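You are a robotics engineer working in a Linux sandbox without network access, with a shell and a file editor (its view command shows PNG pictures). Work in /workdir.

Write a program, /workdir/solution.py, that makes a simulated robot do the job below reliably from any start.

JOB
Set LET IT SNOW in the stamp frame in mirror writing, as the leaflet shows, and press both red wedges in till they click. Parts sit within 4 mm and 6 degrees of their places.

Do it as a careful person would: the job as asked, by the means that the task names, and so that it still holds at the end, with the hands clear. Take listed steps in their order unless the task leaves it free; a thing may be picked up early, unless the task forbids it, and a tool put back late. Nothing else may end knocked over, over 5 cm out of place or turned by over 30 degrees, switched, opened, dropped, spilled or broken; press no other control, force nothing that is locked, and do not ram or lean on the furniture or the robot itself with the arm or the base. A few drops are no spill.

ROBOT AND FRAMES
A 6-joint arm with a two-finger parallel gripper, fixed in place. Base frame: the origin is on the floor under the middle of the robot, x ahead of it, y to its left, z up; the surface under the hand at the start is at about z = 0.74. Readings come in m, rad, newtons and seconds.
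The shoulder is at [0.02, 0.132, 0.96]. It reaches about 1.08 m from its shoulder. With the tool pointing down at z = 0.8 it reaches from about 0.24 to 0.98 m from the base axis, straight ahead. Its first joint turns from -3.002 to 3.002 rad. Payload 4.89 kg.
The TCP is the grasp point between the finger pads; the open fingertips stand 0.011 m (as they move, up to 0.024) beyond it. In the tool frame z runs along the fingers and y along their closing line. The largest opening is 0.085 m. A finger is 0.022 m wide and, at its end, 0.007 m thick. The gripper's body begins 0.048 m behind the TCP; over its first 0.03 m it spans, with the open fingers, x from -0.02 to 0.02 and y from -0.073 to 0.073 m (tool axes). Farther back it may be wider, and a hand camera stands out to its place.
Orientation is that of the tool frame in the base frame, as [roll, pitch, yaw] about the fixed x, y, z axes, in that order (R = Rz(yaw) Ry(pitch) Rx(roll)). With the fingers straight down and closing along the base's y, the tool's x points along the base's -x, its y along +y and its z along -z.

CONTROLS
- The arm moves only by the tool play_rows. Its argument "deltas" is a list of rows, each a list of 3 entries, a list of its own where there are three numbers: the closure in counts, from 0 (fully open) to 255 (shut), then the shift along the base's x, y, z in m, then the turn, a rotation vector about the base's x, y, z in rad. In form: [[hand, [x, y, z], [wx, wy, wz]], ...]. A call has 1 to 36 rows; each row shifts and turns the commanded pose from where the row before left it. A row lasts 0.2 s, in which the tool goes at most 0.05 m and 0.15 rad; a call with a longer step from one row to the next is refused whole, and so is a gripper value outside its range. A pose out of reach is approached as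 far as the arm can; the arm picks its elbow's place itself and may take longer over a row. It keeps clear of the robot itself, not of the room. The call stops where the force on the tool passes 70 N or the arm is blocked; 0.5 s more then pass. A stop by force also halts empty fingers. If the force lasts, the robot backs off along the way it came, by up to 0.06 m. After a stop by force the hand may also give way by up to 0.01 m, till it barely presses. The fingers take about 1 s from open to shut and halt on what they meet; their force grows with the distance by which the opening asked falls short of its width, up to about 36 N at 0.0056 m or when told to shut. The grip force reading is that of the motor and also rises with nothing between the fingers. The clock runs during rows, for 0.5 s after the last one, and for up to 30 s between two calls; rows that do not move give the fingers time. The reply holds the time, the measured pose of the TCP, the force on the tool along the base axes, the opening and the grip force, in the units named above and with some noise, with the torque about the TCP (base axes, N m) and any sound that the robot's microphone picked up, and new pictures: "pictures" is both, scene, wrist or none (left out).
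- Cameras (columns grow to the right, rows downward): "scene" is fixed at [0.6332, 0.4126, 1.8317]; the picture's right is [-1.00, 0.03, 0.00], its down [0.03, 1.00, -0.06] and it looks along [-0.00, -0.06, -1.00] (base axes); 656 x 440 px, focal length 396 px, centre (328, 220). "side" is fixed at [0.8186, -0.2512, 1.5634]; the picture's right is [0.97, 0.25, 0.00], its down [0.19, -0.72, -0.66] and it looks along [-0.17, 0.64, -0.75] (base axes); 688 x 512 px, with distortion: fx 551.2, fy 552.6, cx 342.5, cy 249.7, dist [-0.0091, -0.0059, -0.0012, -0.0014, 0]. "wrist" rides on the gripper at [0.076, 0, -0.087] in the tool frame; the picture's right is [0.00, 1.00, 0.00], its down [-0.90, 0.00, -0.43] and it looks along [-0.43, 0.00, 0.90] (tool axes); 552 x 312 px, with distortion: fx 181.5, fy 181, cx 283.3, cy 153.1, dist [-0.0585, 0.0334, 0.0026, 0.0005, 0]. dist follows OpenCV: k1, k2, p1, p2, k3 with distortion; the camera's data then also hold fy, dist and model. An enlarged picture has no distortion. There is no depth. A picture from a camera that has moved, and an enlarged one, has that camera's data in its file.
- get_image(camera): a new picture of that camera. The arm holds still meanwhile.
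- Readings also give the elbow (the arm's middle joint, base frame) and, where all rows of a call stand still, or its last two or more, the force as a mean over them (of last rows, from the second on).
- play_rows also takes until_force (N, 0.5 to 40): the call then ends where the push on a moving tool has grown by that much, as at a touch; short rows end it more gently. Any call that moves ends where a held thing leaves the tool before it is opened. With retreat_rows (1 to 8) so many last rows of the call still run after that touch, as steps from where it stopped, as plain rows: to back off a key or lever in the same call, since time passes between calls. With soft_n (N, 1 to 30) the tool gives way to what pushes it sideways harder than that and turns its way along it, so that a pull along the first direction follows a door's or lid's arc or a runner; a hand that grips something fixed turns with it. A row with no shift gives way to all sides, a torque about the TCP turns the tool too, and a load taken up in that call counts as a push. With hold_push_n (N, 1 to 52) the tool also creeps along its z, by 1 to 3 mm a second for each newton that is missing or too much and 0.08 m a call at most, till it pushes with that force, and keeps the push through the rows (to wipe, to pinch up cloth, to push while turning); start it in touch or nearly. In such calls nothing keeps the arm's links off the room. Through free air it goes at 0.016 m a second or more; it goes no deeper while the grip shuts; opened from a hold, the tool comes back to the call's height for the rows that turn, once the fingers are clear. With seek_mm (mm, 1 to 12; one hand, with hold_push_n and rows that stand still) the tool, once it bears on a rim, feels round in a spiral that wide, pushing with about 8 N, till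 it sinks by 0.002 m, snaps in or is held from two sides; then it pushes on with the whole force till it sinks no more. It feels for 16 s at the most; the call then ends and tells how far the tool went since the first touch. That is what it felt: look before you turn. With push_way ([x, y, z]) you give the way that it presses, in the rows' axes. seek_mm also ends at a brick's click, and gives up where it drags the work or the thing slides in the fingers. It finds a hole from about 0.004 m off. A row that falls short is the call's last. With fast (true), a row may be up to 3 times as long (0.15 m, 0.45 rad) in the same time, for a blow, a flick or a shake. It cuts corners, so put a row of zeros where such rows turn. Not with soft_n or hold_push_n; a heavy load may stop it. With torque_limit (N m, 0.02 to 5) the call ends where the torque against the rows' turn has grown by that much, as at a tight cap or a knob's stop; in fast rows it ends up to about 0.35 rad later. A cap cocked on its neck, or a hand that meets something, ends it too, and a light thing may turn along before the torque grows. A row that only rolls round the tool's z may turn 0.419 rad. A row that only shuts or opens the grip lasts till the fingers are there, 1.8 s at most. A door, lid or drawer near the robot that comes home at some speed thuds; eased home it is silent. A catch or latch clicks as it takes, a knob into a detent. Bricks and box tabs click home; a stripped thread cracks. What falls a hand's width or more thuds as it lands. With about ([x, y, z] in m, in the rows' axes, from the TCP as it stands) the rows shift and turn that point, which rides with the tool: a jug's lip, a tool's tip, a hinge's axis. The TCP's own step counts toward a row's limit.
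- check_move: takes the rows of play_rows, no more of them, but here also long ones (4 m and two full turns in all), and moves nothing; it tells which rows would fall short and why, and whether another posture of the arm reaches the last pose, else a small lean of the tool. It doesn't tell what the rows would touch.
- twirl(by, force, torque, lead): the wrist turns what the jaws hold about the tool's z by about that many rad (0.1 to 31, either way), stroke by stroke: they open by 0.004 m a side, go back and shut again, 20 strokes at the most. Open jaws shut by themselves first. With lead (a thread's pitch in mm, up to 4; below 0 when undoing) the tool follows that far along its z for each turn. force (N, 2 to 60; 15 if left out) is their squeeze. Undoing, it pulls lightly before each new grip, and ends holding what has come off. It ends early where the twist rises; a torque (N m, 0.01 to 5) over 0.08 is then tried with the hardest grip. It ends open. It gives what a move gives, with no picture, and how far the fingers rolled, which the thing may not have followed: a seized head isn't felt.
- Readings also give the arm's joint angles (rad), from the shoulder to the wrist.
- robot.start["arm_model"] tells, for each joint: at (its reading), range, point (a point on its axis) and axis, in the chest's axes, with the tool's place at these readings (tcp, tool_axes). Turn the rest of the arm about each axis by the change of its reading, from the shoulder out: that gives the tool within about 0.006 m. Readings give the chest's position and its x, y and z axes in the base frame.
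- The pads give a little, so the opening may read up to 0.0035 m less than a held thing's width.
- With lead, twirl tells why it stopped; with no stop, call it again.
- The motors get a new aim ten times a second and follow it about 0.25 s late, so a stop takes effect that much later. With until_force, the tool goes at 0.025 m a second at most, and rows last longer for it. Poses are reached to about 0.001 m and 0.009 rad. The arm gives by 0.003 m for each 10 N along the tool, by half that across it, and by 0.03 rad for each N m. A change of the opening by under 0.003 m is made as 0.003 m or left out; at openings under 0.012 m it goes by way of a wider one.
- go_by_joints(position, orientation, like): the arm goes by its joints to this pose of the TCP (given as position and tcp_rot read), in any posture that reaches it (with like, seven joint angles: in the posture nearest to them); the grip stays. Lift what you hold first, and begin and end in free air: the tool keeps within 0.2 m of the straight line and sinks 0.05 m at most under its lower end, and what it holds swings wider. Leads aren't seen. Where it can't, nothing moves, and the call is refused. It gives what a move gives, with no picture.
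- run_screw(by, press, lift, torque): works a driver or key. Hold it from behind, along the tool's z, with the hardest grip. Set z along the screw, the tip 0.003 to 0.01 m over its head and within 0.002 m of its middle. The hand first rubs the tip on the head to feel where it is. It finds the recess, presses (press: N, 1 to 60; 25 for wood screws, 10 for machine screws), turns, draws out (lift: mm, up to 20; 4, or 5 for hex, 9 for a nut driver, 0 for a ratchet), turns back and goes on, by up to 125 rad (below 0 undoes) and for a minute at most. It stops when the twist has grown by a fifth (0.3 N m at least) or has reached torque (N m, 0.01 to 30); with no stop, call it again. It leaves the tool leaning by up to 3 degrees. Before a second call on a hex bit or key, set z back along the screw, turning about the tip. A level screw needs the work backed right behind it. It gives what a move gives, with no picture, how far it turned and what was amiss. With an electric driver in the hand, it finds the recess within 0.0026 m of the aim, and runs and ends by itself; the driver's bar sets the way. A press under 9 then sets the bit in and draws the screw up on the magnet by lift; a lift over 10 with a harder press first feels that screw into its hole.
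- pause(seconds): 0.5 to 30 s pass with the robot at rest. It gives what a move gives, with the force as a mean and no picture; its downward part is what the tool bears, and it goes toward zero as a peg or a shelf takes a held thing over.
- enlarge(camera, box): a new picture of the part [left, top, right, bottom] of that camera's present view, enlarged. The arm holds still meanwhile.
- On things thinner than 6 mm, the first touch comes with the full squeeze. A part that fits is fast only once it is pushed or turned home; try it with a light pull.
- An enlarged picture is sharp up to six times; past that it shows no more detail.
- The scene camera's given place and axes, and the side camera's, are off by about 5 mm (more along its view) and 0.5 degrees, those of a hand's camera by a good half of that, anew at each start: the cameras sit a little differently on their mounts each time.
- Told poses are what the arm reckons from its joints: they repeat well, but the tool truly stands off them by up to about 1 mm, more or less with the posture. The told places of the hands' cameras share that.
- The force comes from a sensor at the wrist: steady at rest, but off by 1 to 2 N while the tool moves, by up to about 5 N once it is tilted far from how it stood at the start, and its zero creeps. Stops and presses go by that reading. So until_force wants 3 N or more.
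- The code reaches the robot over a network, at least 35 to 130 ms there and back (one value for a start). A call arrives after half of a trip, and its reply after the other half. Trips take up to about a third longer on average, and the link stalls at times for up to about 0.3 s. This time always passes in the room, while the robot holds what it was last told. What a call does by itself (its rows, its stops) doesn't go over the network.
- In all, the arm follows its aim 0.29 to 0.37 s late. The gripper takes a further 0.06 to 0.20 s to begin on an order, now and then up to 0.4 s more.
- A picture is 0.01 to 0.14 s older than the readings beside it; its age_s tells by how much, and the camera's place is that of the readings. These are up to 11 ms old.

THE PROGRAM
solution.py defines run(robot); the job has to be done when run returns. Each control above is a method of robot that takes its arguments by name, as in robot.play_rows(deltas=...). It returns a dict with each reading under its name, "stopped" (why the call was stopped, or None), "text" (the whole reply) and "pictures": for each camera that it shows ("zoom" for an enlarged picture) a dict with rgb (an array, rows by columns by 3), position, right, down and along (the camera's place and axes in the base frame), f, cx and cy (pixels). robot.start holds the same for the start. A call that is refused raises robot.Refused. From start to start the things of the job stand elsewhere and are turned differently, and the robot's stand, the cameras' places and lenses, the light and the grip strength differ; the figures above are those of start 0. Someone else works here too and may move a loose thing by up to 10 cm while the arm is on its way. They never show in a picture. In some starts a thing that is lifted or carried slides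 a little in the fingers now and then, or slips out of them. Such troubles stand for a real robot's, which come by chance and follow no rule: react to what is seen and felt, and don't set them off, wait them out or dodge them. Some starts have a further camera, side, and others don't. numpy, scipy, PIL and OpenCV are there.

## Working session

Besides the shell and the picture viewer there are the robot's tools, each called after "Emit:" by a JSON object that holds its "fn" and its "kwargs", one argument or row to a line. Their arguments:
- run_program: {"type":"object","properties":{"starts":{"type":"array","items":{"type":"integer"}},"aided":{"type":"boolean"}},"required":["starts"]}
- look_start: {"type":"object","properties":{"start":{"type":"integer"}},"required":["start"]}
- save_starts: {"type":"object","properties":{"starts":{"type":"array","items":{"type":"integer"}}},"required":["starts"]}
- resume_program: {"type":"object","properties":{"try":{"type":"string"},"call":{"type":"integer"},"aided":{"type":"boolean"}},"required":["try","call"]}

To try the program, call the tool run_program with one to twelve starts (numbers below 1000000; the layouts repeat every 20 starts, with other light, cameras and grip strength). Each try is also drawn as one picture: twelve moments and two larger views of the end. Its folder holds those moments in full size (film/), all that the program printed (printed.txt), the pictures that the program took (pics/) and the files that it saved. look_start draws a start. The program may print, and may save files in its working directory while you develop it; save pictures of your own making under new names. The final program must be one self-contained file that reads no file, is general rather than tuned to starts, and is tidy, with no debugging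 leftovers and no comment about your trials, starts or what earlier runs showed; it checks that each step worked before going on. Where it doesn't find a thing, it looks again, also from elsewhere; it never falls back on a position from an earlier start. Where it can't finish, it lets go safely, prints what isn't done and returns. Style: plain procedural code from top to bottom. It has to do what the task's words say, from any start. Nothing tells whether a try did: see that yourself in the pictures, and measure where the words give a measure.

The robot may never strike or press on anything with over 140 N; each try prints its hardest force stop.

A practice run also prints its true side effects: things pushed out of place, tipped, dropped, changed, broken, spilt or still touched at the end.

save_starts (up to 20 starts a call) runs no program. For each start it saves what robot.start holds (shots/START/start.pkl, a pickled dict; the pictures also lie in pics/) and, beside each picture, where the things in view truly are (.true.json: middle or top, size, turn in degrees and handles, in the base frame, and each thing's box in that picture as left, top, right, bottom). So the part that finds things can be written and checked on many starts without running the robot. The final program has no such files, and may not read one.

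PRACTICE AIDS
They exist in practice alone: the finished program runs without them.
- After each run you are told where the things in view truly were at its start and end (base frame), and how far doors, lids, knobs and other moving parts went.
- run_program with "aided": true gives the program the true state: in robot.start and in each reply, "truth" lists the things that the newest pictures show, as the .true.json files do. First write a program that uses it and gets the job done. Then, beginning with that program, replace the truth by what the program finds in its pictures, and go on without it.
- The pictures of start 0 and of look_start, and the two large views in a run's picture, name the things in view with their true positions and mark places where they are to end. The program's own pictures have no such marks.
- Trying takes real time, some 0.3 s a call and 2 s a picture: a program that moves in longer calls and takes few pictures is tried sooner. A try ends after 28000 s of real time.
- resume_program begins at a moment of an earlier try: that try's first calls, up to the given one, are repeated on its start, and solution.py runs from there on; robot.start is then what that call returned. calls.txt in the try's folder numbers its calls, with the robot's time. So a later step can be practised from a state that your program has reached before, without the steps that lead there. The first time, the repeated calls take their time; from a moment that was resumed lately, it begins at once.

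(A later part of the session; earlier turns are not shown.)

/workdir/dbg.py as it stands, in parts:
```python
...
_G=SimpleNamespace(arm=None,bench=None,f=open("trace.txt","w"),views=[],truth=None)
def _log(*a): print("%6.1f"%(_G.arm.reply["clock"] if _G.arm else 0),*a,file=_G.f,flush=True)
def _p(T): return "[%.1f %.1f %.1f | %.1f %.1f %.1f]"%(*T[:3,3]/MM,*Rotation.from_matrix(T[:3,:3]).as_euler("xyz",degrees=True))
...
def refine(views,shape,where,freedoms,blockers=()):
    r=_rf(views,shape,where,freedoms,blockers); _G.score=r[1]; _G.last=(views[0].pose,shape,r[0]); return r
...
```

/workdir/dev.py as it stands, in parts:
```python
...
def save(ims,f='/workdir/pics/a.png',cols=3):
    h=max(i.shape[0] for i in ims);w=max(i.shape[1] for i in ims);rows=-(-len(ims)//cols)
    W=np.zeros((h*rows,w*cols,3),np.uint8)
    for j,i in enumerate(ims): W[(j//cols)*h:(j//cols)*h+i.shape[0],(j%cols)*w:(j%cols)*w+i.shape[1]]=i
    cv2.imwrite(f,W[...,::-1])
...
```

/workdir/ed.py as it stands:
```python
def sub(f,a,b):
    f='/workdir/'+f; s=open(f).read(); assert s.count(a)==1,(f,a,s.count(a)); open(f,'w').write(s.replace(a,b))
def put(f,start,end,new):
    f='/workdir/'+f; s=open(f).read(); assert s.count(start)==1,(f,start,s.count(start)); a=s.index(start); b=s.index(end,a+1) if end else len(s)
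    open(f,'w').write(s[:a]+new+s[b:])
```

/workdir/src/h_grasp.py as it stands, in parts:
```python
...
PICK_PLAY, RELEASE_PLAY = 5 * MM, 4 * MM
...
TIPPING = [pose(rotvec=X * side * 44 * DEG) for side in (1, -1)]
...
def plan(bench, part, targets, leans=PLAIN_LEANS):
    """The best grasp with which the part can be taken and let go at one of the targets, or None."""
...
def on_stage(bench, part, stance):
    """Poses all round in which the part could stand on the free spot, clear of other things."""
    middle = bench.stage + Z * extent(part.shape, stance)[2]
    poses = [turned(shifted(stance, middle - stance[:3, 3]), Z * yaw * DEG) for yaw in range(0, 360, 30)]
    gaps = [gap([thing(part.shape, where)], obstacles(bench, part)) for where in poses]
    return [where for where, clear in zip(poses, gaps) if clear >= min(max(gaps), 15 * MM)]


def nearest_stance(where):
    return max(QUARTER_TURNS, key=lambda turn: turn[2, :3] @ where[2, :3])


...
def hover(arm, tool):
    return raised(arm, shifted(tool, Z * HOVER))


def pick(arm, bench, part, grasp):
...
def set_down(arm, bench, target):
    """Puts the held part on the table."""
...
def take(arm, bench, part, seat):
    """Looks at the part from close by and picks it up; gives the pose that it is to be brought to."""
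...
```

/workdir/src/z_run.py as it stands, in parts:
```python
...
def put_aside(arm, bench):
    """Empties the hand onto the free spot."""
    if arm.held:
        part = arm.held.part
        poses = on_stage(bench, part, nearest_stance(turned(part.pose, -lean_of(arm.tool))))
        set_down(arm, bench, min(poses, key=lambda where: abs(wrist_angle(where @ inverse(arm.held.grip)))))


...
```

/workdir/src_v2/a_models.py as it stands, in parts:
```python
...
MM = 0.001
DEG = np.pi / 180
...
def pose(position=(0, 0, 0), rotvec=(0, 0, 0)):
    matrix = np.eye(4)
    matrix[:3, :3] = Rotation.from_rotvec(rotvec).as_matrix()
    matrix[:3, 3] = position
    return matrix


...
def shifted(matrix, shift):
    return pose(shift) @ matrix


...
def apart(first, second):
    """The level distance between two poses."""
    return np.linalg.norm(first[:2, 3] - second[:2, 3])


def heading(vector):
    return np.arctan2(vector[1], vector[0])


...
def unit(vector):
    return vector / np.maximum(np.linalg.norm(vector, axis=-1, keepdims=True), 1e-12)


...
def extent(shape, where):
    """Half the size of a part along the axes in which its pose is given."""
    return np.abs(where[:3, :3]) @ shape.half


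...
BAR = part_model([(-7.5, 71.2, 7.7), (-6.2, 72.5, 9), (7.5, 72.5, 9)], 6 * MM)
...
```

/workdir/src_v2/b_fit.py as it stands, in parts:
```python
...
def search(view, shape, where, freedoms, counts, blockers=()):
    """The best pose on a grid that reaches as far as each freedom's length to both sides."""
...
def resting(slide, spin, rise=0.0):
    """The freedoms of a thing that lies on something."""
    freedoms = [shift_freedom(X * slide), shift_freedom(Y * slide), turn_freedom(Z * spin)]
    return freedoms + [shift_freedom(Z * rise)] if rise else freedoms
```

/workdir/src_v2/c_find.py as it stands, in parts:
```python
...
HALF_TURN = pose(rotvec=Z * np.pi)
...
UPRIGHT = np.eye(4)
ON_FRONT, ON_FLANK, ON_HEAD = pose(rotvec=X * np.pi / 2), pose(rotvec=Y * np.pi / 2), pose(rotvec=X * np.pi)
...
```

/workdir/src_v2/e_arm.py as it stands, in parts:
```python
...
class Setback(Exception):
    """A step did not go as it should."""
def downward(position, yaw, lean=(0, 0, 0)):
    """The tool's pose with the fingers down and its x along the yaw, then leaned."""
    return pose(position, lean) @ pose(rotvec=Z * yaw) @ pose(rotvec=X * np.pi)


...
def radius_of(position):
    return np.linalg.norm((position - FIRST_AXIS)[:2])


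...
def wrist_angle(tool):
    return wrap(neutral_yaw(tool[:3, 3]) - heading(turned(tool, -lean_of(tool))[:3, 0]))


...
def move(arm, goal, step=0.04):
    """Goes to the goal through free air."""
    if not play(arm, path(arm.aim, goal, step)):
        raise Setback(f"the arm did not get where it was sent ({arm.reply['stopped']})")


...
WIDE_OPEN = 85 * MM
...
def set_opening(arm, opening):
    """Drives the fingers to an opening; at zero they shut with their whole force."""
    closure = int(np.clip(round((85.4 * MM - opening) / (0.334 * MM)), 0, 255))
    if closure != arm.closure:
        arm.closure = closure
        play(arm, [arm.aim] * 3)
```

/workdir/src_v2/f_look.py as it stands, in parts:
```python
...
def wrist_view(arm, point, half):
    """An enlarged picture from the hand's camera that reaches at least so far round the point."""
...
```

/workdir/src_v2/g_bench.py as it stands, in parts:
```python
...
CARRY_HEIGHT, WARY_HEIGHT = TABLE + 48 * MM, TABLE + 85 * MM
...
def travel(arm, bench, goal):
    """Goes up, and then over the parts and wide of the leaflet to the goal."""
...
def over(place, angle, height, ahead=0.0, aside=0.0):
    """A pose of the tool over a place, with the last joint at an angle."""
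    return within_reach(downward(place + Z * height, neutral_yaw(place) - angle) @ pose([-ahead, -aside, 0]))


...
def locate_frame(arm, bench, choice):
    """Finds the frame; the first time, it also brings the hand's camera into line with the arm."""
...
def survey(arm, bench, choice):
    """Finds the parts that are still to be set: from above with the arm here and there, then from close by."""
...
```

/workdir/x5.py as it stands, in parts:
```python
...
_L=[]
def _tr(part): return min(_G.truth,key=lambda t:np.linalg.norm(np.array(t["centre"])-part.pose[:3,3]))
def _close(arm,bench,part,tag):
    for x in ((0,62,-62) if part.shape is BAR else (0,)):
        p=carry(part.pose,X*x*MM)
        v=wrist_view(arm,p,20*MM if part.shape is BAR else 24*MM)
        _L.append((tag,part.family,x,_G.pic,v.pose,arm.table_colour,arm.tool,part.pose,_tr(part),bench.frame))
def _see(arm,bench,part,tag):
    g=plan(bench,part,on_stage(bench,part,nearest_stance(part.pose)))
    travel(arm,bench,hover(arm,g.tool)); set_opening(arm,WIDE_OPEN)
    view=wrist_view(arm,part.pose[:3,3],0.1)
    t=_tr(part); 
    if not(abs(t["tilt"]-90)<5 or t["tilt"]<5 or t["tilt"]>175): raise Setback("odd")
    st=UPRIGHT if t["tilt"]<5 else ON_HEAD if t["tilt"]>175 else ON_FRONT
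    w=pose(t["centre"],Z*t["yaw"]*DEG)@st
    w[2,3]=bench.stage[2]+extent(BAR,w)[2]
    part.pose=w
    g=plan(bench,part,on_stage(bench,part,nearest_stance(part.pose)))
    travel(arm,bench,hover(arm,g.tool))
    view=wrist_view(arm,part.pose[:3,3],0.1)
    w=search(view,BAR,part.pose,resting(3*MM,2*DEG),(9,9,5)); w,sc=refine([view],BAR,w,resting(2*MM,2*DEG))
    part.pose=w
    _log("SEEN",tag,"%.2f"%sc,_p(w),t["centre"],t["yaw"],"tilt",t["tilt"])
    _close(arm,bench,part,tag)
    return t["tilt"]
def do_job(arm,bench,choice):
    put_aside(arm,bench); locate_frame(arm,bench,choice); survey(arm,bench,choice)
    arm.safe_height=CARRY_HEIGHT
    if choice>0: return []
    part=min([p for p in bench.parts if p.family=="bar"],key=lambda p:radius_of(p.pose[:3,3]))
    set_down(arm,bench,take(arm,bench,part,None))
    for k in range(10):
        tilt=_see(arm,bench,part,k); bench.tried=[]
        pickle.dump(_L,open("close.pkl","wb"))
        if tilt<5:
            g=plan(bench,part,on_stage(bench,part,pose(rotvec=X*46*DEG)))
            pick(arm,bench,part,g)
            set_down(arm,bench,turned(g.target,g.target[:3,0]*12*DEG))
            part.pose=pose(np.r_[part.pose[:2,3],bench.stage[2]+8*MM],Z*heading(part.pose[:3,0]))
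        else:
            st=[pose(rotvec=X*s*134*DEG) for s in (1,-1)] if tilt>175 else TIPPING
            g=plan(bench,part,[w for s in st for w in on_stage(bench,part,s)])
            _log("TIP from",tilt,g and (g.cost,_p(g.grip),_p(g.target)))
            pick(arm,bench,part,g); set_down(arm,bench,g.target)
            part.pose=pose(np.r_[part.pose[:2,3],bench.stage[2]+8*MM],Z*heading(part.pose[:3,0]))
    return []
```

```bash
cd /workdir && python3 - <<'E'
from ed import *
put('x5.py','def _see(',None,'''def _see(arm,bench,part,tag):
    travel(arm,bench,over(np.r_[part.pose[:2,3],0.746],0,0.12)); set_opening(arm,WIDE_OPEN)
    view=wrist_view(arm,part.pose[:3,3],0.1)
    t=min([t for t in _G.truth if "bar" in t["name"]],key=lambda t:np.linalg.norm(np.array(t["centre"])-part.pose[:3,3]))
    if not(abs(t["tilt"]-90)<5 or t["tilt"]<5 or t["tilt"]>175): raise Setback("odd")
    st=UPRIGHT if t["tilt"]<5 else ON_HEAD if t["tilt"]>175 else ON_FRONT
    w=pose(t["centre"],Z*t["yaw"]*DEG)@st
    w[2,3]=bench.stage[2]+extent(BAR,w)[2]
    part.pose=w
    tools=[downward(w[:3,3]+Z*60*MM,heading(s*w[:3,0])) for s in (1,-1)]
    travel(arm,bench,min(tools,key=lambda t:abs(wrist_angle(t))))
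    view=wrist_view(arm,part.pose[:3,3],0.1)
    w=search(view,BAR,part.pose,resting(3*MM,2*DEG),(9,9,5)); w,sc=refine([view],BAR,w,resting(2*MM,2*DEG))
    part.pose=w
    _log("SEEN",tag,"%.2f"%sc,_p(w),t["centre"],t["yaw"],"tilt",t["tilt"])
    _close(arm,bench,part,tag)
    return t["tilt"]
def do_job(arm,bench,choice):
    put_aside(arm,bench); locate_frame(arm,bench,choice); survey(arm,bench,choice)
    arm.safe_height=CARRY_HEIGHT
    if choice>0: return []
    part=min([p for p in bench.parts if p.family=="bar"],key=lambda p:radius_of(p.pose[:3,3]))
    set_down(arm,bench,take(arm,bench,part,None))
    for k in range(9):
        tilt=_see(arm,bench,part,k); bench.tried=[]
        pickle.dump(_L,open("close.pkl","wb"))
        if tilt<5:
            walls=[bench.frame@pose([0,s*72*MM,19.5*MM]) for s in (1,-1)]
            w=min(walls,key=lambda w:radius_of(w[:3,3]))
            g=plan(bench,part,[w@pose(Z*6*MM),w@pose(Z*6*MM)@HALF_TURN])
            pick(arm,bench,part,g); set_down(arm,bench,shifted(g.target,-Z*6*MM))
        else:
            st=[pose(rotvec=X*s*134*DEG) for s in (1,-1)] if tilt>175 else TIPPING
            g=plan(bench,part,[w for s in st for w in on_stage(bench,part,s)])
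            _log("TIP from",tilt,g and (g.cost,_p(g.grip),_p(g.target)))
            if g is None: 
                g=plan(bench,part,on_stage(bench,part,nearest_stance(part.pose)))
            pick(arm,bench,part,g); set_down(arm,bench,g.target)
    return []
''')
E
python3 build.py src/z_run.py dbg.py x5.py
```

```text
(no output)
```

Emit:
{"fn": "run_program", "kwargs": {
  "starts": [3,9],
  "aided": true
}}

```text
start 3: the program ran to its end; ended at 186 s after 142 calls; force stops 0; side effects: none; picture: runs/034_start3/film.png
truly, at the start (base frame, m): stamp frame middle [0.623, 0.393, 0.749], turned 133.0 degrees; letter l stamp middle [0.393, 0.494, 0.759], turned 46.0 degrees; letter e stamp middle [0.842, 0.148, 0.759], turned -34.0 degrees; letter t stamp middle [0.309, 0.581, 0.759], turned 45.0 degrees; blank spacer middle [0.697, 0.14, 0.757], turned 138.0 degrees; letter i stamp middle [0.806, 0.113, 0.759], turned -131.0 degrees; letter t stamp middle [0.29, 0.487, 0.759], turned 125.0 degrees; snowflake stamp middle [0.43, 0.464, 0.759], turned -131.0 degrees; letter s stamp middle [0.788, 0.045, 0.759], turned 96.0 degrees; letter n stamp middle [0.351, 0.424, 0.759], turned -130.0 degrees; letter o stamp middle [0.7, 0.215, 0.759], turned 89.0 degrees; letter w stamp middle [0.368, 0.537, 0.759], turned -128.0 degrees; snowflake stamp middle [0.771, 0.218, 0.759], turned 128.0 degrees; spacing bar middle [0.432, 0.586, 0.752], turned -49.0 degrees; spacing bar middle [0.843, 0.233, 0.752], turned -37.0 degrees; locking wedge middle [0.475, 0.482, 0.753], turned 76.0 degrees
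truly, at the end (base frame, m): 
Setback: odd.
Not done: the L is not in its place; the E is not in its place; the T is not in its place; the blank is not in its place; the I is not in its place; the T is not in its place; the bar is not in its place; the snowflake is not in its place; the S is not in its place; the N is not in its place; the O is not in its place; the W is not in its place; the snowflake is not in its place; the bar is not in its place; the wedge is not in its place; the wedge is not in its place; a wedge has not clicked; a wedge has not clicked.

start 9: the program ran to its end; ended at 233 s after 165 calls; force stops 0; side effects: none; picture: runs/034_start9/film.png
truly, at the start (base frame, m): stamp frame middle [0.646, 0.357, 0.749], turned -46.0 degrees; letter l stamp middle [0.442, 0.446, 0.759], turned -25.0 degrees; letter e stamp middle [0.862, 0.04, 0.759], turned 72.0 degrees; letter t stamp middle [0.354, 0.551, 0.759], turned -168.0 degrees; blank spacer middle [0.851, 0.133, 0.757], turned 39.0 degrees; letter i stamp middle [0.776, 0.138, 0.759], turned -102.0 degrees; letter t stamp middle [0.396, 0.395, 0.759], turned 71.0 degrees; snowflake stamp middle [0.327, 0.497, 0.759], turned 56.0 degrees; letter s stamp middle [0.746, 0.034, 0.759], turned 130.0 degrees; letter n stamp middle [0.468, 0.398, 0.759], turned -154.0 degrees; letter o stamp middle [0.708, 0.226, 0.754], turned -30.0 degrees; letter w stamp middle [0.474, 0.511, 0.759], turned -128.0 degrees; snowflake stamp middle [0.691, 0.096, 0.759], turned 60.0 degrees; spacing bar middle [0.496, 0.566, 0.752], turned -58.0 degrees; spacing bar middle [0.89, 0.151, 0.752], turned -50.0 degrees; locking wedge middle [0.554, 0.492, 0.757], turned 46.0 degrees
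truly, at the end (base frame, m): stamp frame middle [0.646, 0.357, 0.749], turned -46.0 degrees; letter l stamp middle [0.442, 0.446, 0.759], turned -25.0 degrees; letter e stamp middle [0.862, 0.04, 0.759], turned 72.0 degrees; letter t stamp middle [0.354, 0.551, 0.759], turned -168.0 degrees; blank spacer middle [0.851, 0.133, 0.757], turned 39.0 degrees; letter i stamp middle [0.776, 0.138, 0.759], turned -102.0 degrees; letter t stamp middle [0.396, 0.395, 0.759], turned 71.0 degrees; snowflake stamp middle [0.327, 0.497, 0.759], turned 56.0 degrees; letter s stamp middle [0.746, 0.034, 0.759], turned 130.0 degrees; letter n stamp middle [0.468, 0.398, 0.759], turned -154.0 degrees; letter o stamp middle [0.708, 0.226, 0.754], turned -30.0 degrees; letter w stamp middle [0.474, 0.511, 0.759], turned -128.0 degrees; snowflake stamp middle [0.691, 0.096, 0.759], turned 60.0 degrees; spacing bar middle [0.54, 0.183, 0.747], turned -149.0 degrees; spacing bar middle [0.89, 0.151, 0.752], turned -50.0 degrees; locking wedge middle [0.554, 0.492, 0.757], turned 46.0 degrees
Setback: the bar slipped out of the fingers.
Not done: the L is not in its place; the E is not in its place; the T is not in its place; the blank is not in its place; the I is not in its place; the T is not in its place; the bar is not in its place; the snowflake is not in its place; the S is not in its place; the N is not in its place; the O is not in its place; the W is not in its place; the snowflake is not in its place; the bar is not in its place; the wedge is not in its place; the wedge is not in its place; a wedge has not clicked; a wedge has not clicked.
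```

```bash
cd /workdir && for s in 3 9; do grep -E "SEEN|TIP|!!|blocked|Error" runs/034_start$s/trace.txt | cut -c1-170 | sed 's/\[0\.[0-9]*, 0\.[0-9]*, /[/' ; echo; done
```

```text
  93.8 SEEN 0 0.90 [475.6 290.6 747.6 | 0.0 0.0 -150.3] [0.748] -150.0 tilt 0
 123.4 SEEN 1 0.97 [558.1 334.0 749.1 | 90.0 0.0 132.0] [0.749] 132.0 tilt 90
 123.4 TIP from 90 (1.7777777777777777, '[0.0 0.0 29.1 | -90.0 0.0 0.0]', '[475.9 290.9 751.7 | 44.0 0.0 -150.0]')

  95.1 SEEN 0 0.92 [523.1 212.4 747.4 | 0.0 0.0 179.4] [0.748] 180.0 tilt 0
 122.7 SEEN 1 0.97 [584.0 298.0 748.9 | 90.0 0.0 129.8] [0.749] 131.0 tilt 90
 122.7 TIP from 90 (3.3777777777777778, '[40.0 0.0 29.1 | -90.0 0.0 0.0]', '[523.6 211.6 751.5 | 44.0 0.0 -150.0]')
 155.9 SEEN 2 0.98 [518.5 221.9 748.9 | 90.0 0.0 -152.5] [0.749] -152.0 tilt 90
 155.9 TIP from 90 (1.0666666666666667, '[0.0 -0.0 26.1 | -90.0 0.0 0.0]', '[523.6 211.6 751.5 | 44.0 0.0 -150.0]')
 187.1 SEEN 3 0.88 [527.6 204.4 747.4 | 180.0 0.0 -150.2] [0.747] -150.0 tilt 180
 187.1 TIP from 180 (1.7777777777777777, '[0.0 -0.0 27.6 | -0.0 0.0 -0.0]', '[523.6 211.6 751.6 | -134.0 -0.0 -150.0]')
 200.9 !! play Setback the bar slipped out of the fingers #51
```

```bash
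cd /workdir && awk '$1>122 && $1<156' runs/034_start9/trace.txt | cut -c1-170; awk '$1>123 && $1<160' runs/034_start3/trace.txt | cut -c1-170; python3 - <<'E'
from ed import *
sub('x5.py','def _tr(part)','''_P=[]
def _peek(arm,tag):
    r=arm.robot.enlarge(camera="wrist",box=[200,110,366,204]); _P.append(r["pictures"]["zoom"]["rgb"]); pickle.dump(_P,open("peek.pkl","wb"))
    t=min([t for t in r["truth"] if "bar" in t["name"]] or [None],key=lambda t:t and np.linalg.norm(np.array(t["centre"])-arm.tool[:3,3]))
    _log("PEEK",len(_P)-1,tag,t and (t["centre"],t["tilt"],t["foot_top_z"]),"w %.1f"%(arm.reply["grip_width"]/MM),arm.reply["wrist_force"],arm.tool[2,3])
def let_go(arm, play):
    width, arm.held = max(arm.held.width, arm.reply["grip_width"]), None
    tipping = abs(arm.aim[2, 1]) > 0.5
    if tipping: _peek(arm,"touch")
    set_opening(arm, width + (RELEASE_PLAY if tipping else play))
    if tipping:
        _peek(arm,"open")
        for k in range(4):
            move(arm, shifted(arm.aim, -unit(arm.aim[:3, 2] * [1, 1, 0]) * 3 * MM), step=5*MM); _peek(arm,k)
    move(arm, hover(arm, arm.aim), step=8 * MM)
def _tr(part)''')
sub('x5.py','''if not(abs(t["tilt"]-90)<5 or t["tilt"]<5 or t["tilt"]>175): raise Setback("odd")''','''if not(abs(t["tilt"]-90)<5 or t["tilt"]<5 or t["tilt"]>175): _log("ODD",t); raise Setback("odd")''')
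E
python3 build.py src/z_run.py dbg.py x5.py
```

```text
 122.7 SEEN 1 0.97 [584.0 298.0 748.9 | 90.0 0.0 129.8] [0.584, 0.298, 0.749] 131.0 tilt 90
 122.7 TIP from 90 (3.3777777777777778, '[40.0 0.0 29.1 | -90.0 0.0 0.0]', '[523.6 211.6 751.5 | 44.0 0.0 -150.0]')
 132.7   feel False short [-0.1  0.2  0.3] F [-0.7  0.5 -0.3] tips [ 40.2 -87.9   7.6]
 134.4  picked w 15.1 [0.0, 0.9, -0.4]
 139.3  load #40 0.65 d [-0.3 -0.1 -1. ] [0.  1.7 0. ] vs spacing bar d=[ 0.8 -0.   1.1] yaw 1.0
 142.2   feel False short [-0.5 -0.9 -0.4] F [-1.4  3.2 -1.1] held [22.5 -187.5 14.0 | 43.9 0.2 -103.1]
 144.6   feel True short [-0.8 -0.5 -9.1] F [-2.3  3.2  0.5] held [22.7 -187.9 6.9 | 43.9 -0.1 -103.3]
 155.9 SEEN 2 0.98 [518.5 221.9 748.9 | 90.0 0.0 -152.5] [0.518, 0.222, 0.749] -152.0 tilt 90
 155.9 TIP from 90 (1.0666666666666667, '[0.0 -0.0 26.1 | -90.0 0.0 0.0]', '[523.6 211.6 751.5 | 44.0 0.0 -150.0]')
 123.4 SEEN 1 0.97 [558.1 334.0 749.1 | 90.0 0.0 132.0] [0.558, 0.334, 0.749] 132.0 tilt 90
 123.4 TIP from 90 (1.7777777777777777, '[0.0 0.0 29.1 | -90.0 0.0 0.0]', '[475.9 290.9 751.7 | 44.0 0.0 -150.0]')
 132.7   feel False short [-0.3  0.4  0.4] F [-0.1 -0.4  0.1] tips [ 0.2 88.2  7.5]
 134.4  picked w 14.7 [0.5, 0.0, 0.3]
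 139.2  load #40 0.84 d [-0.5 -0.4  0.2] [-0.   0.3 -0. ] vs spacing bar d=[ 1.4  0.4 -0.2] yaw 0.3
 142.1   feel False short [-0.2  0.7  0.1] F [ 0.7 -0.1  1.6] held [24.0 177.8 13.5 | 44.2 -0.1 77.8]
 144.7   feel True short [-0.2  0.9 -7.2] F [ 0.2 -0.2  1.7] held [24.0 177.7 4.8 | 44.2 -0.1 77.8]
```

Emit:
{"fn": "run_program", "kwargs": {
  "starts": [3,4],
  "aided": true
}}

```text
start 3: the program ran to its end; ended at 126 s after 89 calls; force stops 0; side effects: none; picture: runs/035_start3/film.png
truly, at the start (base frame, m): stamp frame middle [0.623, 0.393, 0.749], turned 133.0 degrees; letter l stamp middle [0.393, 0.494, 0.759], turned 46.0 degrees; letter e stamp middle [0.842, 0.148, 0.759], turned -34.0 degrees; letter t stamp middle [0.309, 0.581, 0.759], turned 45.0 degrees; blank spacer middle [0.697, 0.14, 0.757], turned 138.0 degrees; letter i stamp middle [0.806, 0.113, 0.759], turned -131.0 degrees; letter t stamp middle [0.29, 0.487, 0.759], turned 125.0 degrees; snowflake stamp middle [0.43, 0.464, 0.759], turned -131.0 degrees; letter s stamp middle [0.788, 0.045, 0.759], turned 96.0 degrees; letter n stamp middle [0.351, 0.424, 0.759], turned -130.0 degrees; letter o stamp middle [0.7, 0.215, 0.759], turned 89.0 degrees; letter w stamp middle [0.368, 0.537, 0.759], turned -128.0 degrees; snowflake stamp middle [0.771, 0.218, 0.759], turned 128.0 degrees; spacing bar middle [0.432, 0.586, 0.752], turned -49.0 degrees; spacing bar middle [0.843, 0.233, 0.752], turned -37.0 degrees; locking wedge middle [0.475, 0.482, 0.753], turned 76.0 degrees
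truly, at the end (base frame, m): stamp frame middle [0.623, 0.393, 0.749], turned 133.0 degrees; letter l stamp middle [0.393, 0.494, 0.759], turned 46.0 degrees; letter e stamp middle [0.842, 0.148, 0.759], turned -34.0 degrees; letter t stamp middle [0.309, 0.581, 0.759], turned 45.0 degrees; blank spacer middle [0.697, 0.14, 0.757], turned 138.0 degrees; letter i stamp middle [0.806, 0.113, 0.759], turned -131.0 degrees; letter t stamp middle [0.29, 0.487, 0.759], turned 125.0 degrees; snowflake stamp middle [0.43, 0.464, 0.759], turned -131.0 degrees; letter s stamp middle [0.788, 0.045, 0.759], turned 96.0 degrees; letter n stamp middle [0.351, 0.424, 0.759], turned -130.0 degrees; letter o stamp middle [0.7, 0.215, 0.759], turned 89.0 degrees; letter w stamp middle [0.368, 0.537, 0.759], turned -128.0 degrees; snowflake stamp middle [0.771, 0.218, 0.759], turned 128.0 degrees; spacing bar middle [0.562, 0.339, 0.749], turned 137.0 degrees; spacing bar middle [0.843, 0.233, 0.752], turned -37.0 degrees; locking wedge middle [0.475, 0.482, 0.753], turned 76.0 degrees
CRASH

start 4: the program ran to its end; ended at 192 s after 152 calls; force stops 0; side effects: none; picture: runs/035_start4/film.png
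truly, at the start (base frame, m): stamp frame middle [0.641, 0.465, 0.749], turned -100.0 degrees; letter l stamp middle [0.388, 0.678, 0.759], turned 102.0 degrees; letter e stamp middle [0.831, 0.15, 0.759], turned -154.0 degrees; letter t stamp middle [0.487, 0.599, 0.759], turned -125.0 degrees; blank spacer middle [0.752, 0.198, 0.757], turned 137.0 degrees; letter i stamp middle [0.788, 0.256, 0.759], turned -38.0 degrees; letter t stamp middle [0.42, 0.719, 0.759], turned -3.0 degrees; snowflake stamp middle [0.496, 0.657, 0.759], turned 71.0 degrees; letter s stamp middle [0.731, 0.29, 0.759], turned -109.0 degrees; letter n stamp middle [0.332, 0.64, 0.759], turned 154.0 degrees; letter o stamp middle [0.782, 0.325, 0.759], turned -45.0 degrees; letter w stamp middle [0.449, 0.673, 0.759], turned 134.0 degrees; snowflake stamp middle [0.689, 0.249, 0.759], turned -177.0 degrees; spacing bar middle [0.48, 0.737, 0.752], turned -43.0 degrees; spacing bar middle [0.895, 0.301, 0.752], turned -48.0 degrees; locking wedge middle [0.555, 0.657, 0.757], turned 47.0 degrees
truly, at the end (base frame, m): stamp frame middle [0.641, 0.465, 0.749], turned -100.0 degrees; letter l stamp middle [0.388, 0.678, 0.759], turned 102.0 degrees; letter e stamp middle [0.831, 0.15, 0.759], turned -154.0 degrees; letter t stamp middle [0.487, 0.599, 0.759], turned -125.0 degrees; blank spacer middle [0.752, 0.198, 0.757], turned 137.0 degrees; letter i stamp middle [0.788, 0.256, 0.759], turned -38.0 degrees; letter t stamp middle [0.42, 0.719, 0.759], turned -3.0 degrees; snowflake stamp middle [0.496, 0.657, 0.759], turned 71.0 degrees; letter s stamp middle [0.731, 0.29, 0.759], turned -109.0 degrees; letter n stamp middle [0.332, 0.64, 0.759], turned 154.0 degrees; letter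 o stamp middle [0.782, 0.325, 0.759], turned -45.0 degrees; letter w stamp middle [0.449, 0.673, 0.759], turned 134.0 degrees; snowflake stamp middle [0.689, 0.249, 0.759], turned -177.0 degrees; spacing bar middle [0.529, 0.478, 0.749], turned -91.0 degrees; spacing bar middle [0.895, 0.301, 0.752], turned -48.0 degrees; locking wedge middle [0.555, 0.657, 0.757], turned 47.0 degrees
Setback: the bar slipped out of the fingers.
Not done: the L is not in its place; the E is not in its place; the T is not in its place; the blank is not in its place; the I is not in its place; the T is not in its place; the bar is not in its place; the snowflake is not in its place; the S is not in its place; the N is not in its place; the O is not in its place; the W is not in its place; the snowflake is not in its place; the bar is not in its place; the wedge is not in its place; the wedge is not in its place; a wedge has not clicked; a wedge has not clicked.
```

```bash
cd /workdir && for s in 3 4; do grep -E "SEEN|TIP|!!|blocked|Error|PEEK|ODD" runs/035_start$s/trace.txt | cut -c1-150 | head -48; echo; done
```

```text
  95.8 SEEN 0 0.93 [476.5 291.8 747.6 | 0.0 0.0 -149.8] [0.476, 0.291, 0.748] -150.0 tilt 0
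 125.3 SEEN 1 0.96 [562.0 338.7 749.1 | 90.0 0.0 137.1] [0.562, 0.339, 0.749] 137.0 tilt 90
 125.3 TIP from 90 None
 125.3 !! pick AttributeError 'NoneType' object has no attribute 'tool' #39
AttributeError: 'NoneType' object has no attribute 'tool'

 106.1 SEEN 0 0.95 [477.3 332.3 747.7 | 0.0 0.0 -150.1] [0.478, 0.333, 0.748] -150.0 tilt 0
 134.3 SEEN 1 0.84 [546.4 477.4 747.7 | -180.0 0.0 -100.8] [0.547, 0.48, 0.747] -101.0 tilt 180
 134.3 TIP from 180 (1.7777777777777777, '[-0.0 0.0 27.6 | -0.0 0.0 -0.0]', '[476.6 332.6 751.8 | 134.0 0.0 -150.0]')
 150.5 !! play Setback the bar slipped out of the fingers #53
```

```bash
cd /workdir && python3 - <<'E'
from ed import *
put('x5.py','''        else:
            st=''',None,'''        else:
            st=[pose(rotvec=X*s*134*DEG) for s in (1,-1)] if tilt>175 else TIPPING
            g=plan(bench,part,[w for s in st for w in on_stage(bench,part,s)]) if apart(part.pose,pose(bench.stage))<0.025 else None
            if g is None: 
                g=plan(bench,part,on_stage(bench,part,nearest_stance(part.pose)))
            else:
                if g.cost>1.5: 
                    g.tool=g.tool@pose(Z*2*MM); g.grip=pose(-Z*2*MM)@g.grip
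                _log("TIP from",tilt,g and (g.cost,_p(g.grip),_p(g.target)))
            pick(arm,bench,part,g); set_down(arm,bench,g.target)
    return []
''')
sub('x5.py','range(9)','range(10)')
E
python3 build.py src/z_run.py dbg.py x5.py
```

```text
(no output)
```

Emit:
{"fn": "run_program", "kwargs": {
  "starts": [6,7],
  "aided": true
}}

```text
start 6: the program ran to its end; ended at 82 s after 103 calls; force stops 0; side effects: none; picture: runs/036_start6/film.png
truly, at the start (base frame, m): stamp frame middle [0.638, 0.502, 0.749], turned -49.0 degrees; letter l stamp middle [0.523, 0.586, 0.754], turned 166.0 degrees; letter e stamp middle [0.843, 0.232, 0.759], turned 169.0 degrees; letter t stamp middle [0.375, 0.643, 0.759], turned 131.0 degrees; blank spacer middle [0.705, 0.251, 0.757], turned 58.0 degrees; letter i stamp middle [0.744, 0.318, 0.759], turned -54.0 degrees; letter t stamp middle [0.31, 0.678, 0.759], turned -48.0 degrees; snowflake stamp middle [0.445, 0.612, 0.759], turned -123.0 degrees; letter s stamp middle [0.784, 0.221, 0.759], turned -46.0 degrees; letter n stamp middle [0.368, 0.566, 0.759], turned -23.0 degrees; letter o stamp middle [0.736, 0.368, 0.759], turned -41.0 degrees; letter w stamp middle [0.371, 0.743, 0.759], turned 72.0 degrees; snowflake stamp middle [0.689, 0.338, 0.759], turned 161.0 degrees; spacing bar middle [0.453, 0.748, 0.752], turned -45.0 degrees; spacing bar middle [0.85, 0.351, 0.752], turned -45.0 degrees; locking wedge middle [0.55, 0.681, 0.753], turned 97.0 degrees
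truly, at the end (base frame, m): stamp frame middle [0.638, 0.502, 0.749], turned -49.0 degrees; letter l stamp middle [0.523, 0.586, 0.754], turned 166.0 degrees; letter e stamp middle [0.843, 0.232, 0.759], turned 169.0 degrees; letter t stamp middle [0.375, 0.643, 0.759], turned 131.0 degrees; blank spacer middle [0.705, 0.251, 0.757], turned 58.0 degrees; letter i stamp middle [0.744, 0.318, 0.759], turned -54.0 degrees; letter t stamp middle [0.31, 0.678, 0.759], turned -48.0 degrees; snowflake stamp middle [0.445, 0.612, 0.759], turned -123.0 degrees; letter s stamp middle [0.784, 0.221, 0.759], turned -46.0 degrees; letter n stamp middle [0.368, 0.566, 0.759], turned -23.0 degrees; letter o stamp middle [0.736, 0.368, 0.759], turned -41.0 degrees; letter w stamp middle [0.371, 0.743, 0.759], turned 72.0 degrees; snowflake stamp middle [0.689, 0.338, 0.759], turned 161.0 degrees; spacing bar middle [0.453, 0.748, 0.752], turned -45.0 degrees; spacing bar middle [0.85, 0.351, 0.752], turned -45.0 degrees; locking wedge middle [0.55, 0.681, 0.753], turned 97.0 degrees
Setback: the frame is not where it was seen.
Setback: the frame is not where it was seen.
Not done: the L is not in its place; the E is not in its place; the T is not in its place; the blank is not in its place; the I is not in its place; the T is not in its place; the bar is not in its place; the snowflake is not in its place; the S is not in its place; the N is not in its place; the O is not in its place; the W is not in its place; the snowflake is not in its place; the bar is not in its place; the wedge is not in its place; the wedge is not in its place; a wedge has not clicked; a wedge has not clicked.

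start 7: the program ran to its end; ended at 429 s after 336 calls; force stops 0; side effects: none; picture: runs/036_start7/film.png
truly, at the start (base frame, m): stamp frame middle [0.663, 0.349, 0.749], turned -45.0 degrees; letter l stamp middle [0.391, 0.466, 0.759], turned -7.0 degrees; letter e stamp middle [0.75, 0.17, 0.759], turned -178.0 degrees; letter t stamp middle [0.431, 0.549, 0.759], turned -73.0 degrees; blank spacer middle [0.815, 0.164, 0.757], turned 129.0 degrees; letter i stamp middle [0.903, 0.192, 0.759], turned 103.0 degrees; letter t stamp middle [0.37, 0.55, 0.759], turned 34.0 degrees; snowflake stamp middle [0.513, 0.492, 0.759], turned -143.0 degrees; letter s stamp middle [0.813, 0.08, 0.759], turned 137.0 degrees; letter n stamp middle [0.557, 0.469, 0.759], turned 98.0 degrees; letter o stamp middle [0.736, 0.257, 0.754], turned 140.0 degrees; letter w stamp middle [0.645, 0.498, 0.754], turned 80.0 degrees; snowflake stamp middle [0.855, 0.028, 0.759], turned 61.0 degrees; spacing bar middle [0.479, 0.616, 0.752], turned -39.0 degrees; spacing bar middle [0.931, 0.23, 0.752], turned 144.0 degrees; locking wedge middle [0.592, 0.557, 0.753], turned 35.0 degrees
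truly, at the end (base frame, m): stamp frame middle [0.663, 0.349, 0.749], turned -45.0 degrees; letter l stamp middle [0.391, 0.466, 0.759], turned -7.0 degrees; letter e stamp middle [0.75, 0.17, 0.759], turned -178.0 degrees; letter t stamp middle [0.431, 0.549, 0.759], turned -73.0 degrees; blank spacer middle [0.815, 0.164, 0.757], turned 129.0 degrees; letter i stamp middle [0.903, 0.192, 0.759], turned 103.0 degrees; letter t stamp middle [0.37, 0.55, 0.759], turned 34.0 degrees; snowflake stamp middle [0.513, 0.492, 0.759], turned -143.0 degrees; letter s stamp middle [0.813, 0.08, 0.759], turned 137.0 degrees; letter n stamp middle [0.557, 0.469, 0.759], turned 98.0 degrees; letter o stamp middle [0.736, 0.257, 0.754], turned 140.0 degrees; letter w stamp middle [0.645, 0.498, 0.754], turned 80.0 degrees; snowflake stamp middle [0.855, 0.028, 0.759], turned 61.0 degrees; spacing bar middle [0.522, 0.176, 0.747], turned 24.0 degrees; spacing bar middle [0.931, 0.23, 0.752], turned 144.0 degrees; locking wedge middle [0.592, 0.557, 0.753], turned 35.0 degrees
Setback: the bar slipped out of the fingers.
Not done: the L is not in its place; the E is not in its place; the T is not in its place; the blank is not in its place; the I is not in its place; the T is not in its place; the bar is not in its place; the snowflake is not in its place; the S is not in its place; the N is not in its place; the O is not in its place; the W is not in its place; the snowflake is not in its place; the bar is not in its place; the wedge is not in its place; the wedge is not in its place; a wedge has not clicked; a wedge has not clicked.
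```

```bash
cd /workdir && for s in 6 7; do grep -E "SEEN|TIP|!!|blocked|Error|PEEK|ODD" runs/036_start$s/trace.txt | cut -c1-130 | head -40; echo; done
```

```text
  11.9 !! sight_frame Setback the frame is not where it was seen #17
  21.5 !! sight_frame Setback the frame is not where it was seen #34

  96.7 SEEN 0 0.97 [510.6 191.4 747.1 | 0.0 0.0 -0.2] [0.511, 0.191, 0.748] 0.0 tilt 0
 124.1 SEEN 1 0.98 [601.1 288.7 748.6 | 90.0 0.0 -48.9] [0.601, 0.289, 0.749] -49.0 tilt 90
 152.8 SEEN 2 0.99 [512.3 192.1 748.6 | 90.0 0.0 -0.3] [0.512, 0.192, 0.749] 0.0 tilt 90
 152.8 TIP from 90 (1.0666666666666667, '[0.0 0.0 26.1 | -90.0 0.0 -180.0]', '[510.7 191.8 751.2 | 44.0 0.0 30.0]')
 172.1 PEEK 0 touch ([0.511, 0.194, 0.752], 44, [0.739, 0.764]) w 14.7 [0.9, 0.5, 4.0] 0.7699
 173.6 PEEK 1 open ([0.512, 0.192, 0.751], 58, [0.739, 0.762]) w 18.9 [0.9, 0.4, 2.9] 0.7698
 174.6 PEEK 2 0 ([0.511, 0.194, 0.751], 48, [0.739, 0.763]) w 18.9 [0.7, 0.7, 2.5] 0.7698
 175.5 PEEK 3 1 ([0.508, 0.198, 0.748], 0, [0.74, 0.755]) w 18.9 [1.4, -0.1, 2.4] 0.7697
 176.4 PEEK 4 2 ([0.508, 0.198, 0.748], 0, [0.74, 0.755]) w 18.9 [1.0, 0.0, 2.5] 0.7696
 177.3 PEEK 5 3 ([0.508, 0.198, 0.748], 0, [0.74, 0.755]) w 18.9 [0.9, 0.7, 2.6] 0.7698
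 185.0 SEEN 3 0.97 [507.9 198.6 747.1 | 0.0 0.0 28.5] [0.508, 0.198, 0.748] 29.0 tilt 0
 213.5 SEEN 4 0.89 [591.1 278.0 747.1 | 180.0 0.0 -44.0] [0.591, 0.278, 0.747] -44.0 tilt 180
 241.2 SEEN 5 0.82 [508.8 191.7 747.1 | 180.0 0.0 -0.2] [0.51, 0.191, 0.747] 0.0 tilt 180
 241.2 TIP from 180 (1.7777777777777777, '[-0.0 0.0 25.6 | 0.0 0.0 -180.0]', '[510.7 191.8 751.2 | 134.0 0.0 30.0]')
 261.2 PEEK 6 touch ([0.513, 0.192, 0.754], 134, [0.74, 0.769]) w 18.0 [0.8, 0.2, 3.8] 0.7716
 262.7 PEEK 7 open ([0.514, 0.189, 0.747], 180, [0.74, 0.755]) w 21.9 [0.8, 0.2, 3.0] 0.7716
 263.7 PEEK 8 0 ([0.514, 0.189, 0.747], 180, [0.74, 0.755]) w 21.9 [0.7, 0.7, 2.6] 0.7719
 264.6 PEEK 9 1 ([0.514, 0.189, 0.747], 180, [0.74, 0.755]) w 21.9 [0.7, 0.0, 2.4] 0.7719
 265.5 PEEK 10 2 ([0.514, 0.189, 0.747], 180, [0.74, 0.755]) w 21.9 [0.9, 0.7, 2.1] 0.772
 266.5 PEEK 11 3 ([0.514, 0.189, 0.747], 180, [0.74, 0.755]) w 21.9 [1.0, -0.2, 2.3] 0.7719
 273.7 SEEN 6 0.84 [513.1 189.0 747.1 | 180.0 0.0 28.2] [0.514, 0.189, 0.747] 28.0 tilt 180
 273.7 TIP from 180 (1.7777777777777777, '[0.0 0.0 25.6 | 0.0 0.0 -180.0]', '[510.7 191.8 751.2 | 134.0 0.0 30.0]')
 295.6 PEEK 12 touch ([0.512, 0.192, 0.752], 134, [0.74, 0.765]) w 18.0 [0.9, 0.2, 3.9] 0.7697
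 297.2 PEEK 13 open ([0.515, 0.186, 0.747], 180, [0.74, 0.755]) w 21.9 [1.2, 0.0, 2.2] 0.7697
 298.1 PEEK 14 0 ([0.515, 0.186, 0.747], 180, [0.74, 0.755]) w 21.9 [0.5, 0.1, 2.3] 0.7698
 299.0 PEEK 15 1 ([0.515, 0.186, 0.747], 180, [0.74, 0.755]) w 21.9 [0.8, -0.3, 2.1] 0.7698
 300.0 PEEK 16 2 ([0.515, 0.186, 0.747], 180, [0.74, 0.755]) w 21.9 [1.3, 0.1, 2.3] 0.7697
 300.9 PEEK 17 3 ([0.515, 0.186, 0.747], 180, [0.74, 0.755]) w 21.9 [1.1, -0.4, 2.5] 0.7697
 308.6 SEEN 7 0.85 [514.6 185.3 747.1 | 180.0 0.0 29.0] [0.515, 0.186, 0.747] 29.0 tilt 180
 308.6 TIP from 180 (1.7777777777777777, '[0.0 0.0 25.6 | 0.0 0.0 -180.0]', '[510.7 191.8 751.2 | 134.0 0.0 30.0]')
 330.1 PEEK 18 touch ([0.512, 0.192, 0.753], 134, [0.74, 0.767]) w 18.0 [1.0, -0.1, 2.8] 0.7709
 331.9 PEEK 19 open ([0.513, 0.189, 0.747], 180, [0.74, 0.755]) w 21.9 [1.1, 0.0, 2.9] 0.7709
 332.8 PEEK 20 0 ([0.513, 0.189, 0.747], 180, [0.74, 0.755]) w 21.9 [0.7, 0.4, 2.7] 0.7708
 333.7 PEEK 21 1 ([0.513, 0.189, 0.747], 180, [0.74, 0.755]) w 21.9 [1.2, -0.2, 2.6] 0.771
 334.7 PEEK 22 2 ([0.513, 0.189, 0.747], 180, [0.74, 0.755]) w 21.9 [1.3, -0.1, 2.8] 0.7711
 335.6 PEEK 23 3 ([0.513, 0.189, 0.747], 180, [0.74, 0.755]) w 21.9 [0.8, -0.4, 2.5] 0.7711
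 342.9 SEEN 8 0.92 [512.8 189.6 747.1 | 180.0 0.0 27.8] [0.513, 0.189, 0.747] 28.0 tilt 180
 342.9 TIP from 180 (1.7777777777777777, '[-0.0 -0.0 25.6 | 0.0 0.0 -180.0]', '[510.7 191.8 751.2 | 134.0 0.0 30.0]')
 364.0 PEEK 24 touch ([0.511, 0.191, 0.754], 134, [0.74, 0.768]) w 18.0 [0.6, -0.1, 4.0] 0.7717
 365.7 PEEK 25 open ([0.512, 0.187, 0.747], 180, [0.74, 0.755]) w 21.9 [0.6, 0.2, 2.9] 0.7717
```

```bash
cd /workdir && cut -c1-170 runs/036_start6/trace.txt | head; ls runs/036_start6/pics | sed -n 14,22p; ls runs/036_start6/pics | wc -l; python3 - <<'E'
exec(open('/workdir/dev.py').read())
fs=sorted(glob.glob('/workdir/runs/036_start6/pics/*zoom*.png'))
print(len(fs),[fs[i][-20:] for i in (16,33,50)])
save([cv2.imread(fs[i])[...,::-1] for i in (16,33,50)])
E
```

```text
  11.9 !! sight_frame Setback the frame is not where it was seen #17
  21.5 !! sight_frame Setback the frame is not where it was seen #34
  30.6 sight [638.8 503.5 746.0 | 0.0 0.0 -49.3] [128.4 139.  135.7] vs stamp frame d=[ 0.8  1.5 -3. ] yaw -0.3
  40.1   feel True short [ 0.1 -0.1 -9.7] F [0.3 0.1 0.4] tips [-0.1  0.1 -0.3]
  41.6 floor 745.965853102793
  63.1 calib n 6 median 0.59 max 13.47 [  4.1  -1.8   5.4   3.4  -5.8 -13.   -1.1  -1.6   8.3]
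  63.1 calibrated [637.7 501.9 746.0 | 0.0 0.0 -48.8] [74.5 3.9 -80.5 | -25.2 -0.7 89.4] vs stamp frame d=[-0.3 -0.1 -3. ] yaw 0.2
  63.1  frame #58 0.69 d [-0.0 0.1 0.0 | 0.0 0.0 0.2]
  68.7 survey T:0.99 sno:0.99 W:0.99 N:0.99 S:0.99 O:0.99 E:0.99 T:0.99 I:0.97 sno:0.88 L:0.85 bla:0.83 bar:0.95 bar:0.91 wed:0.88 wed:0.76 trays 2 leaflet 1 stage [479.2
005_zoom.png
006_zoom.json
006_zoom.png
007_zoom.json
007_zoom.png
008_zoom.json
008_zoom.png
009_zoom.json
009_zoom.png
162
74 ['t6/pics/022_zoom.png', 't6/pics/044_zoom.png', 't6/pics/065_zoom.png']
```

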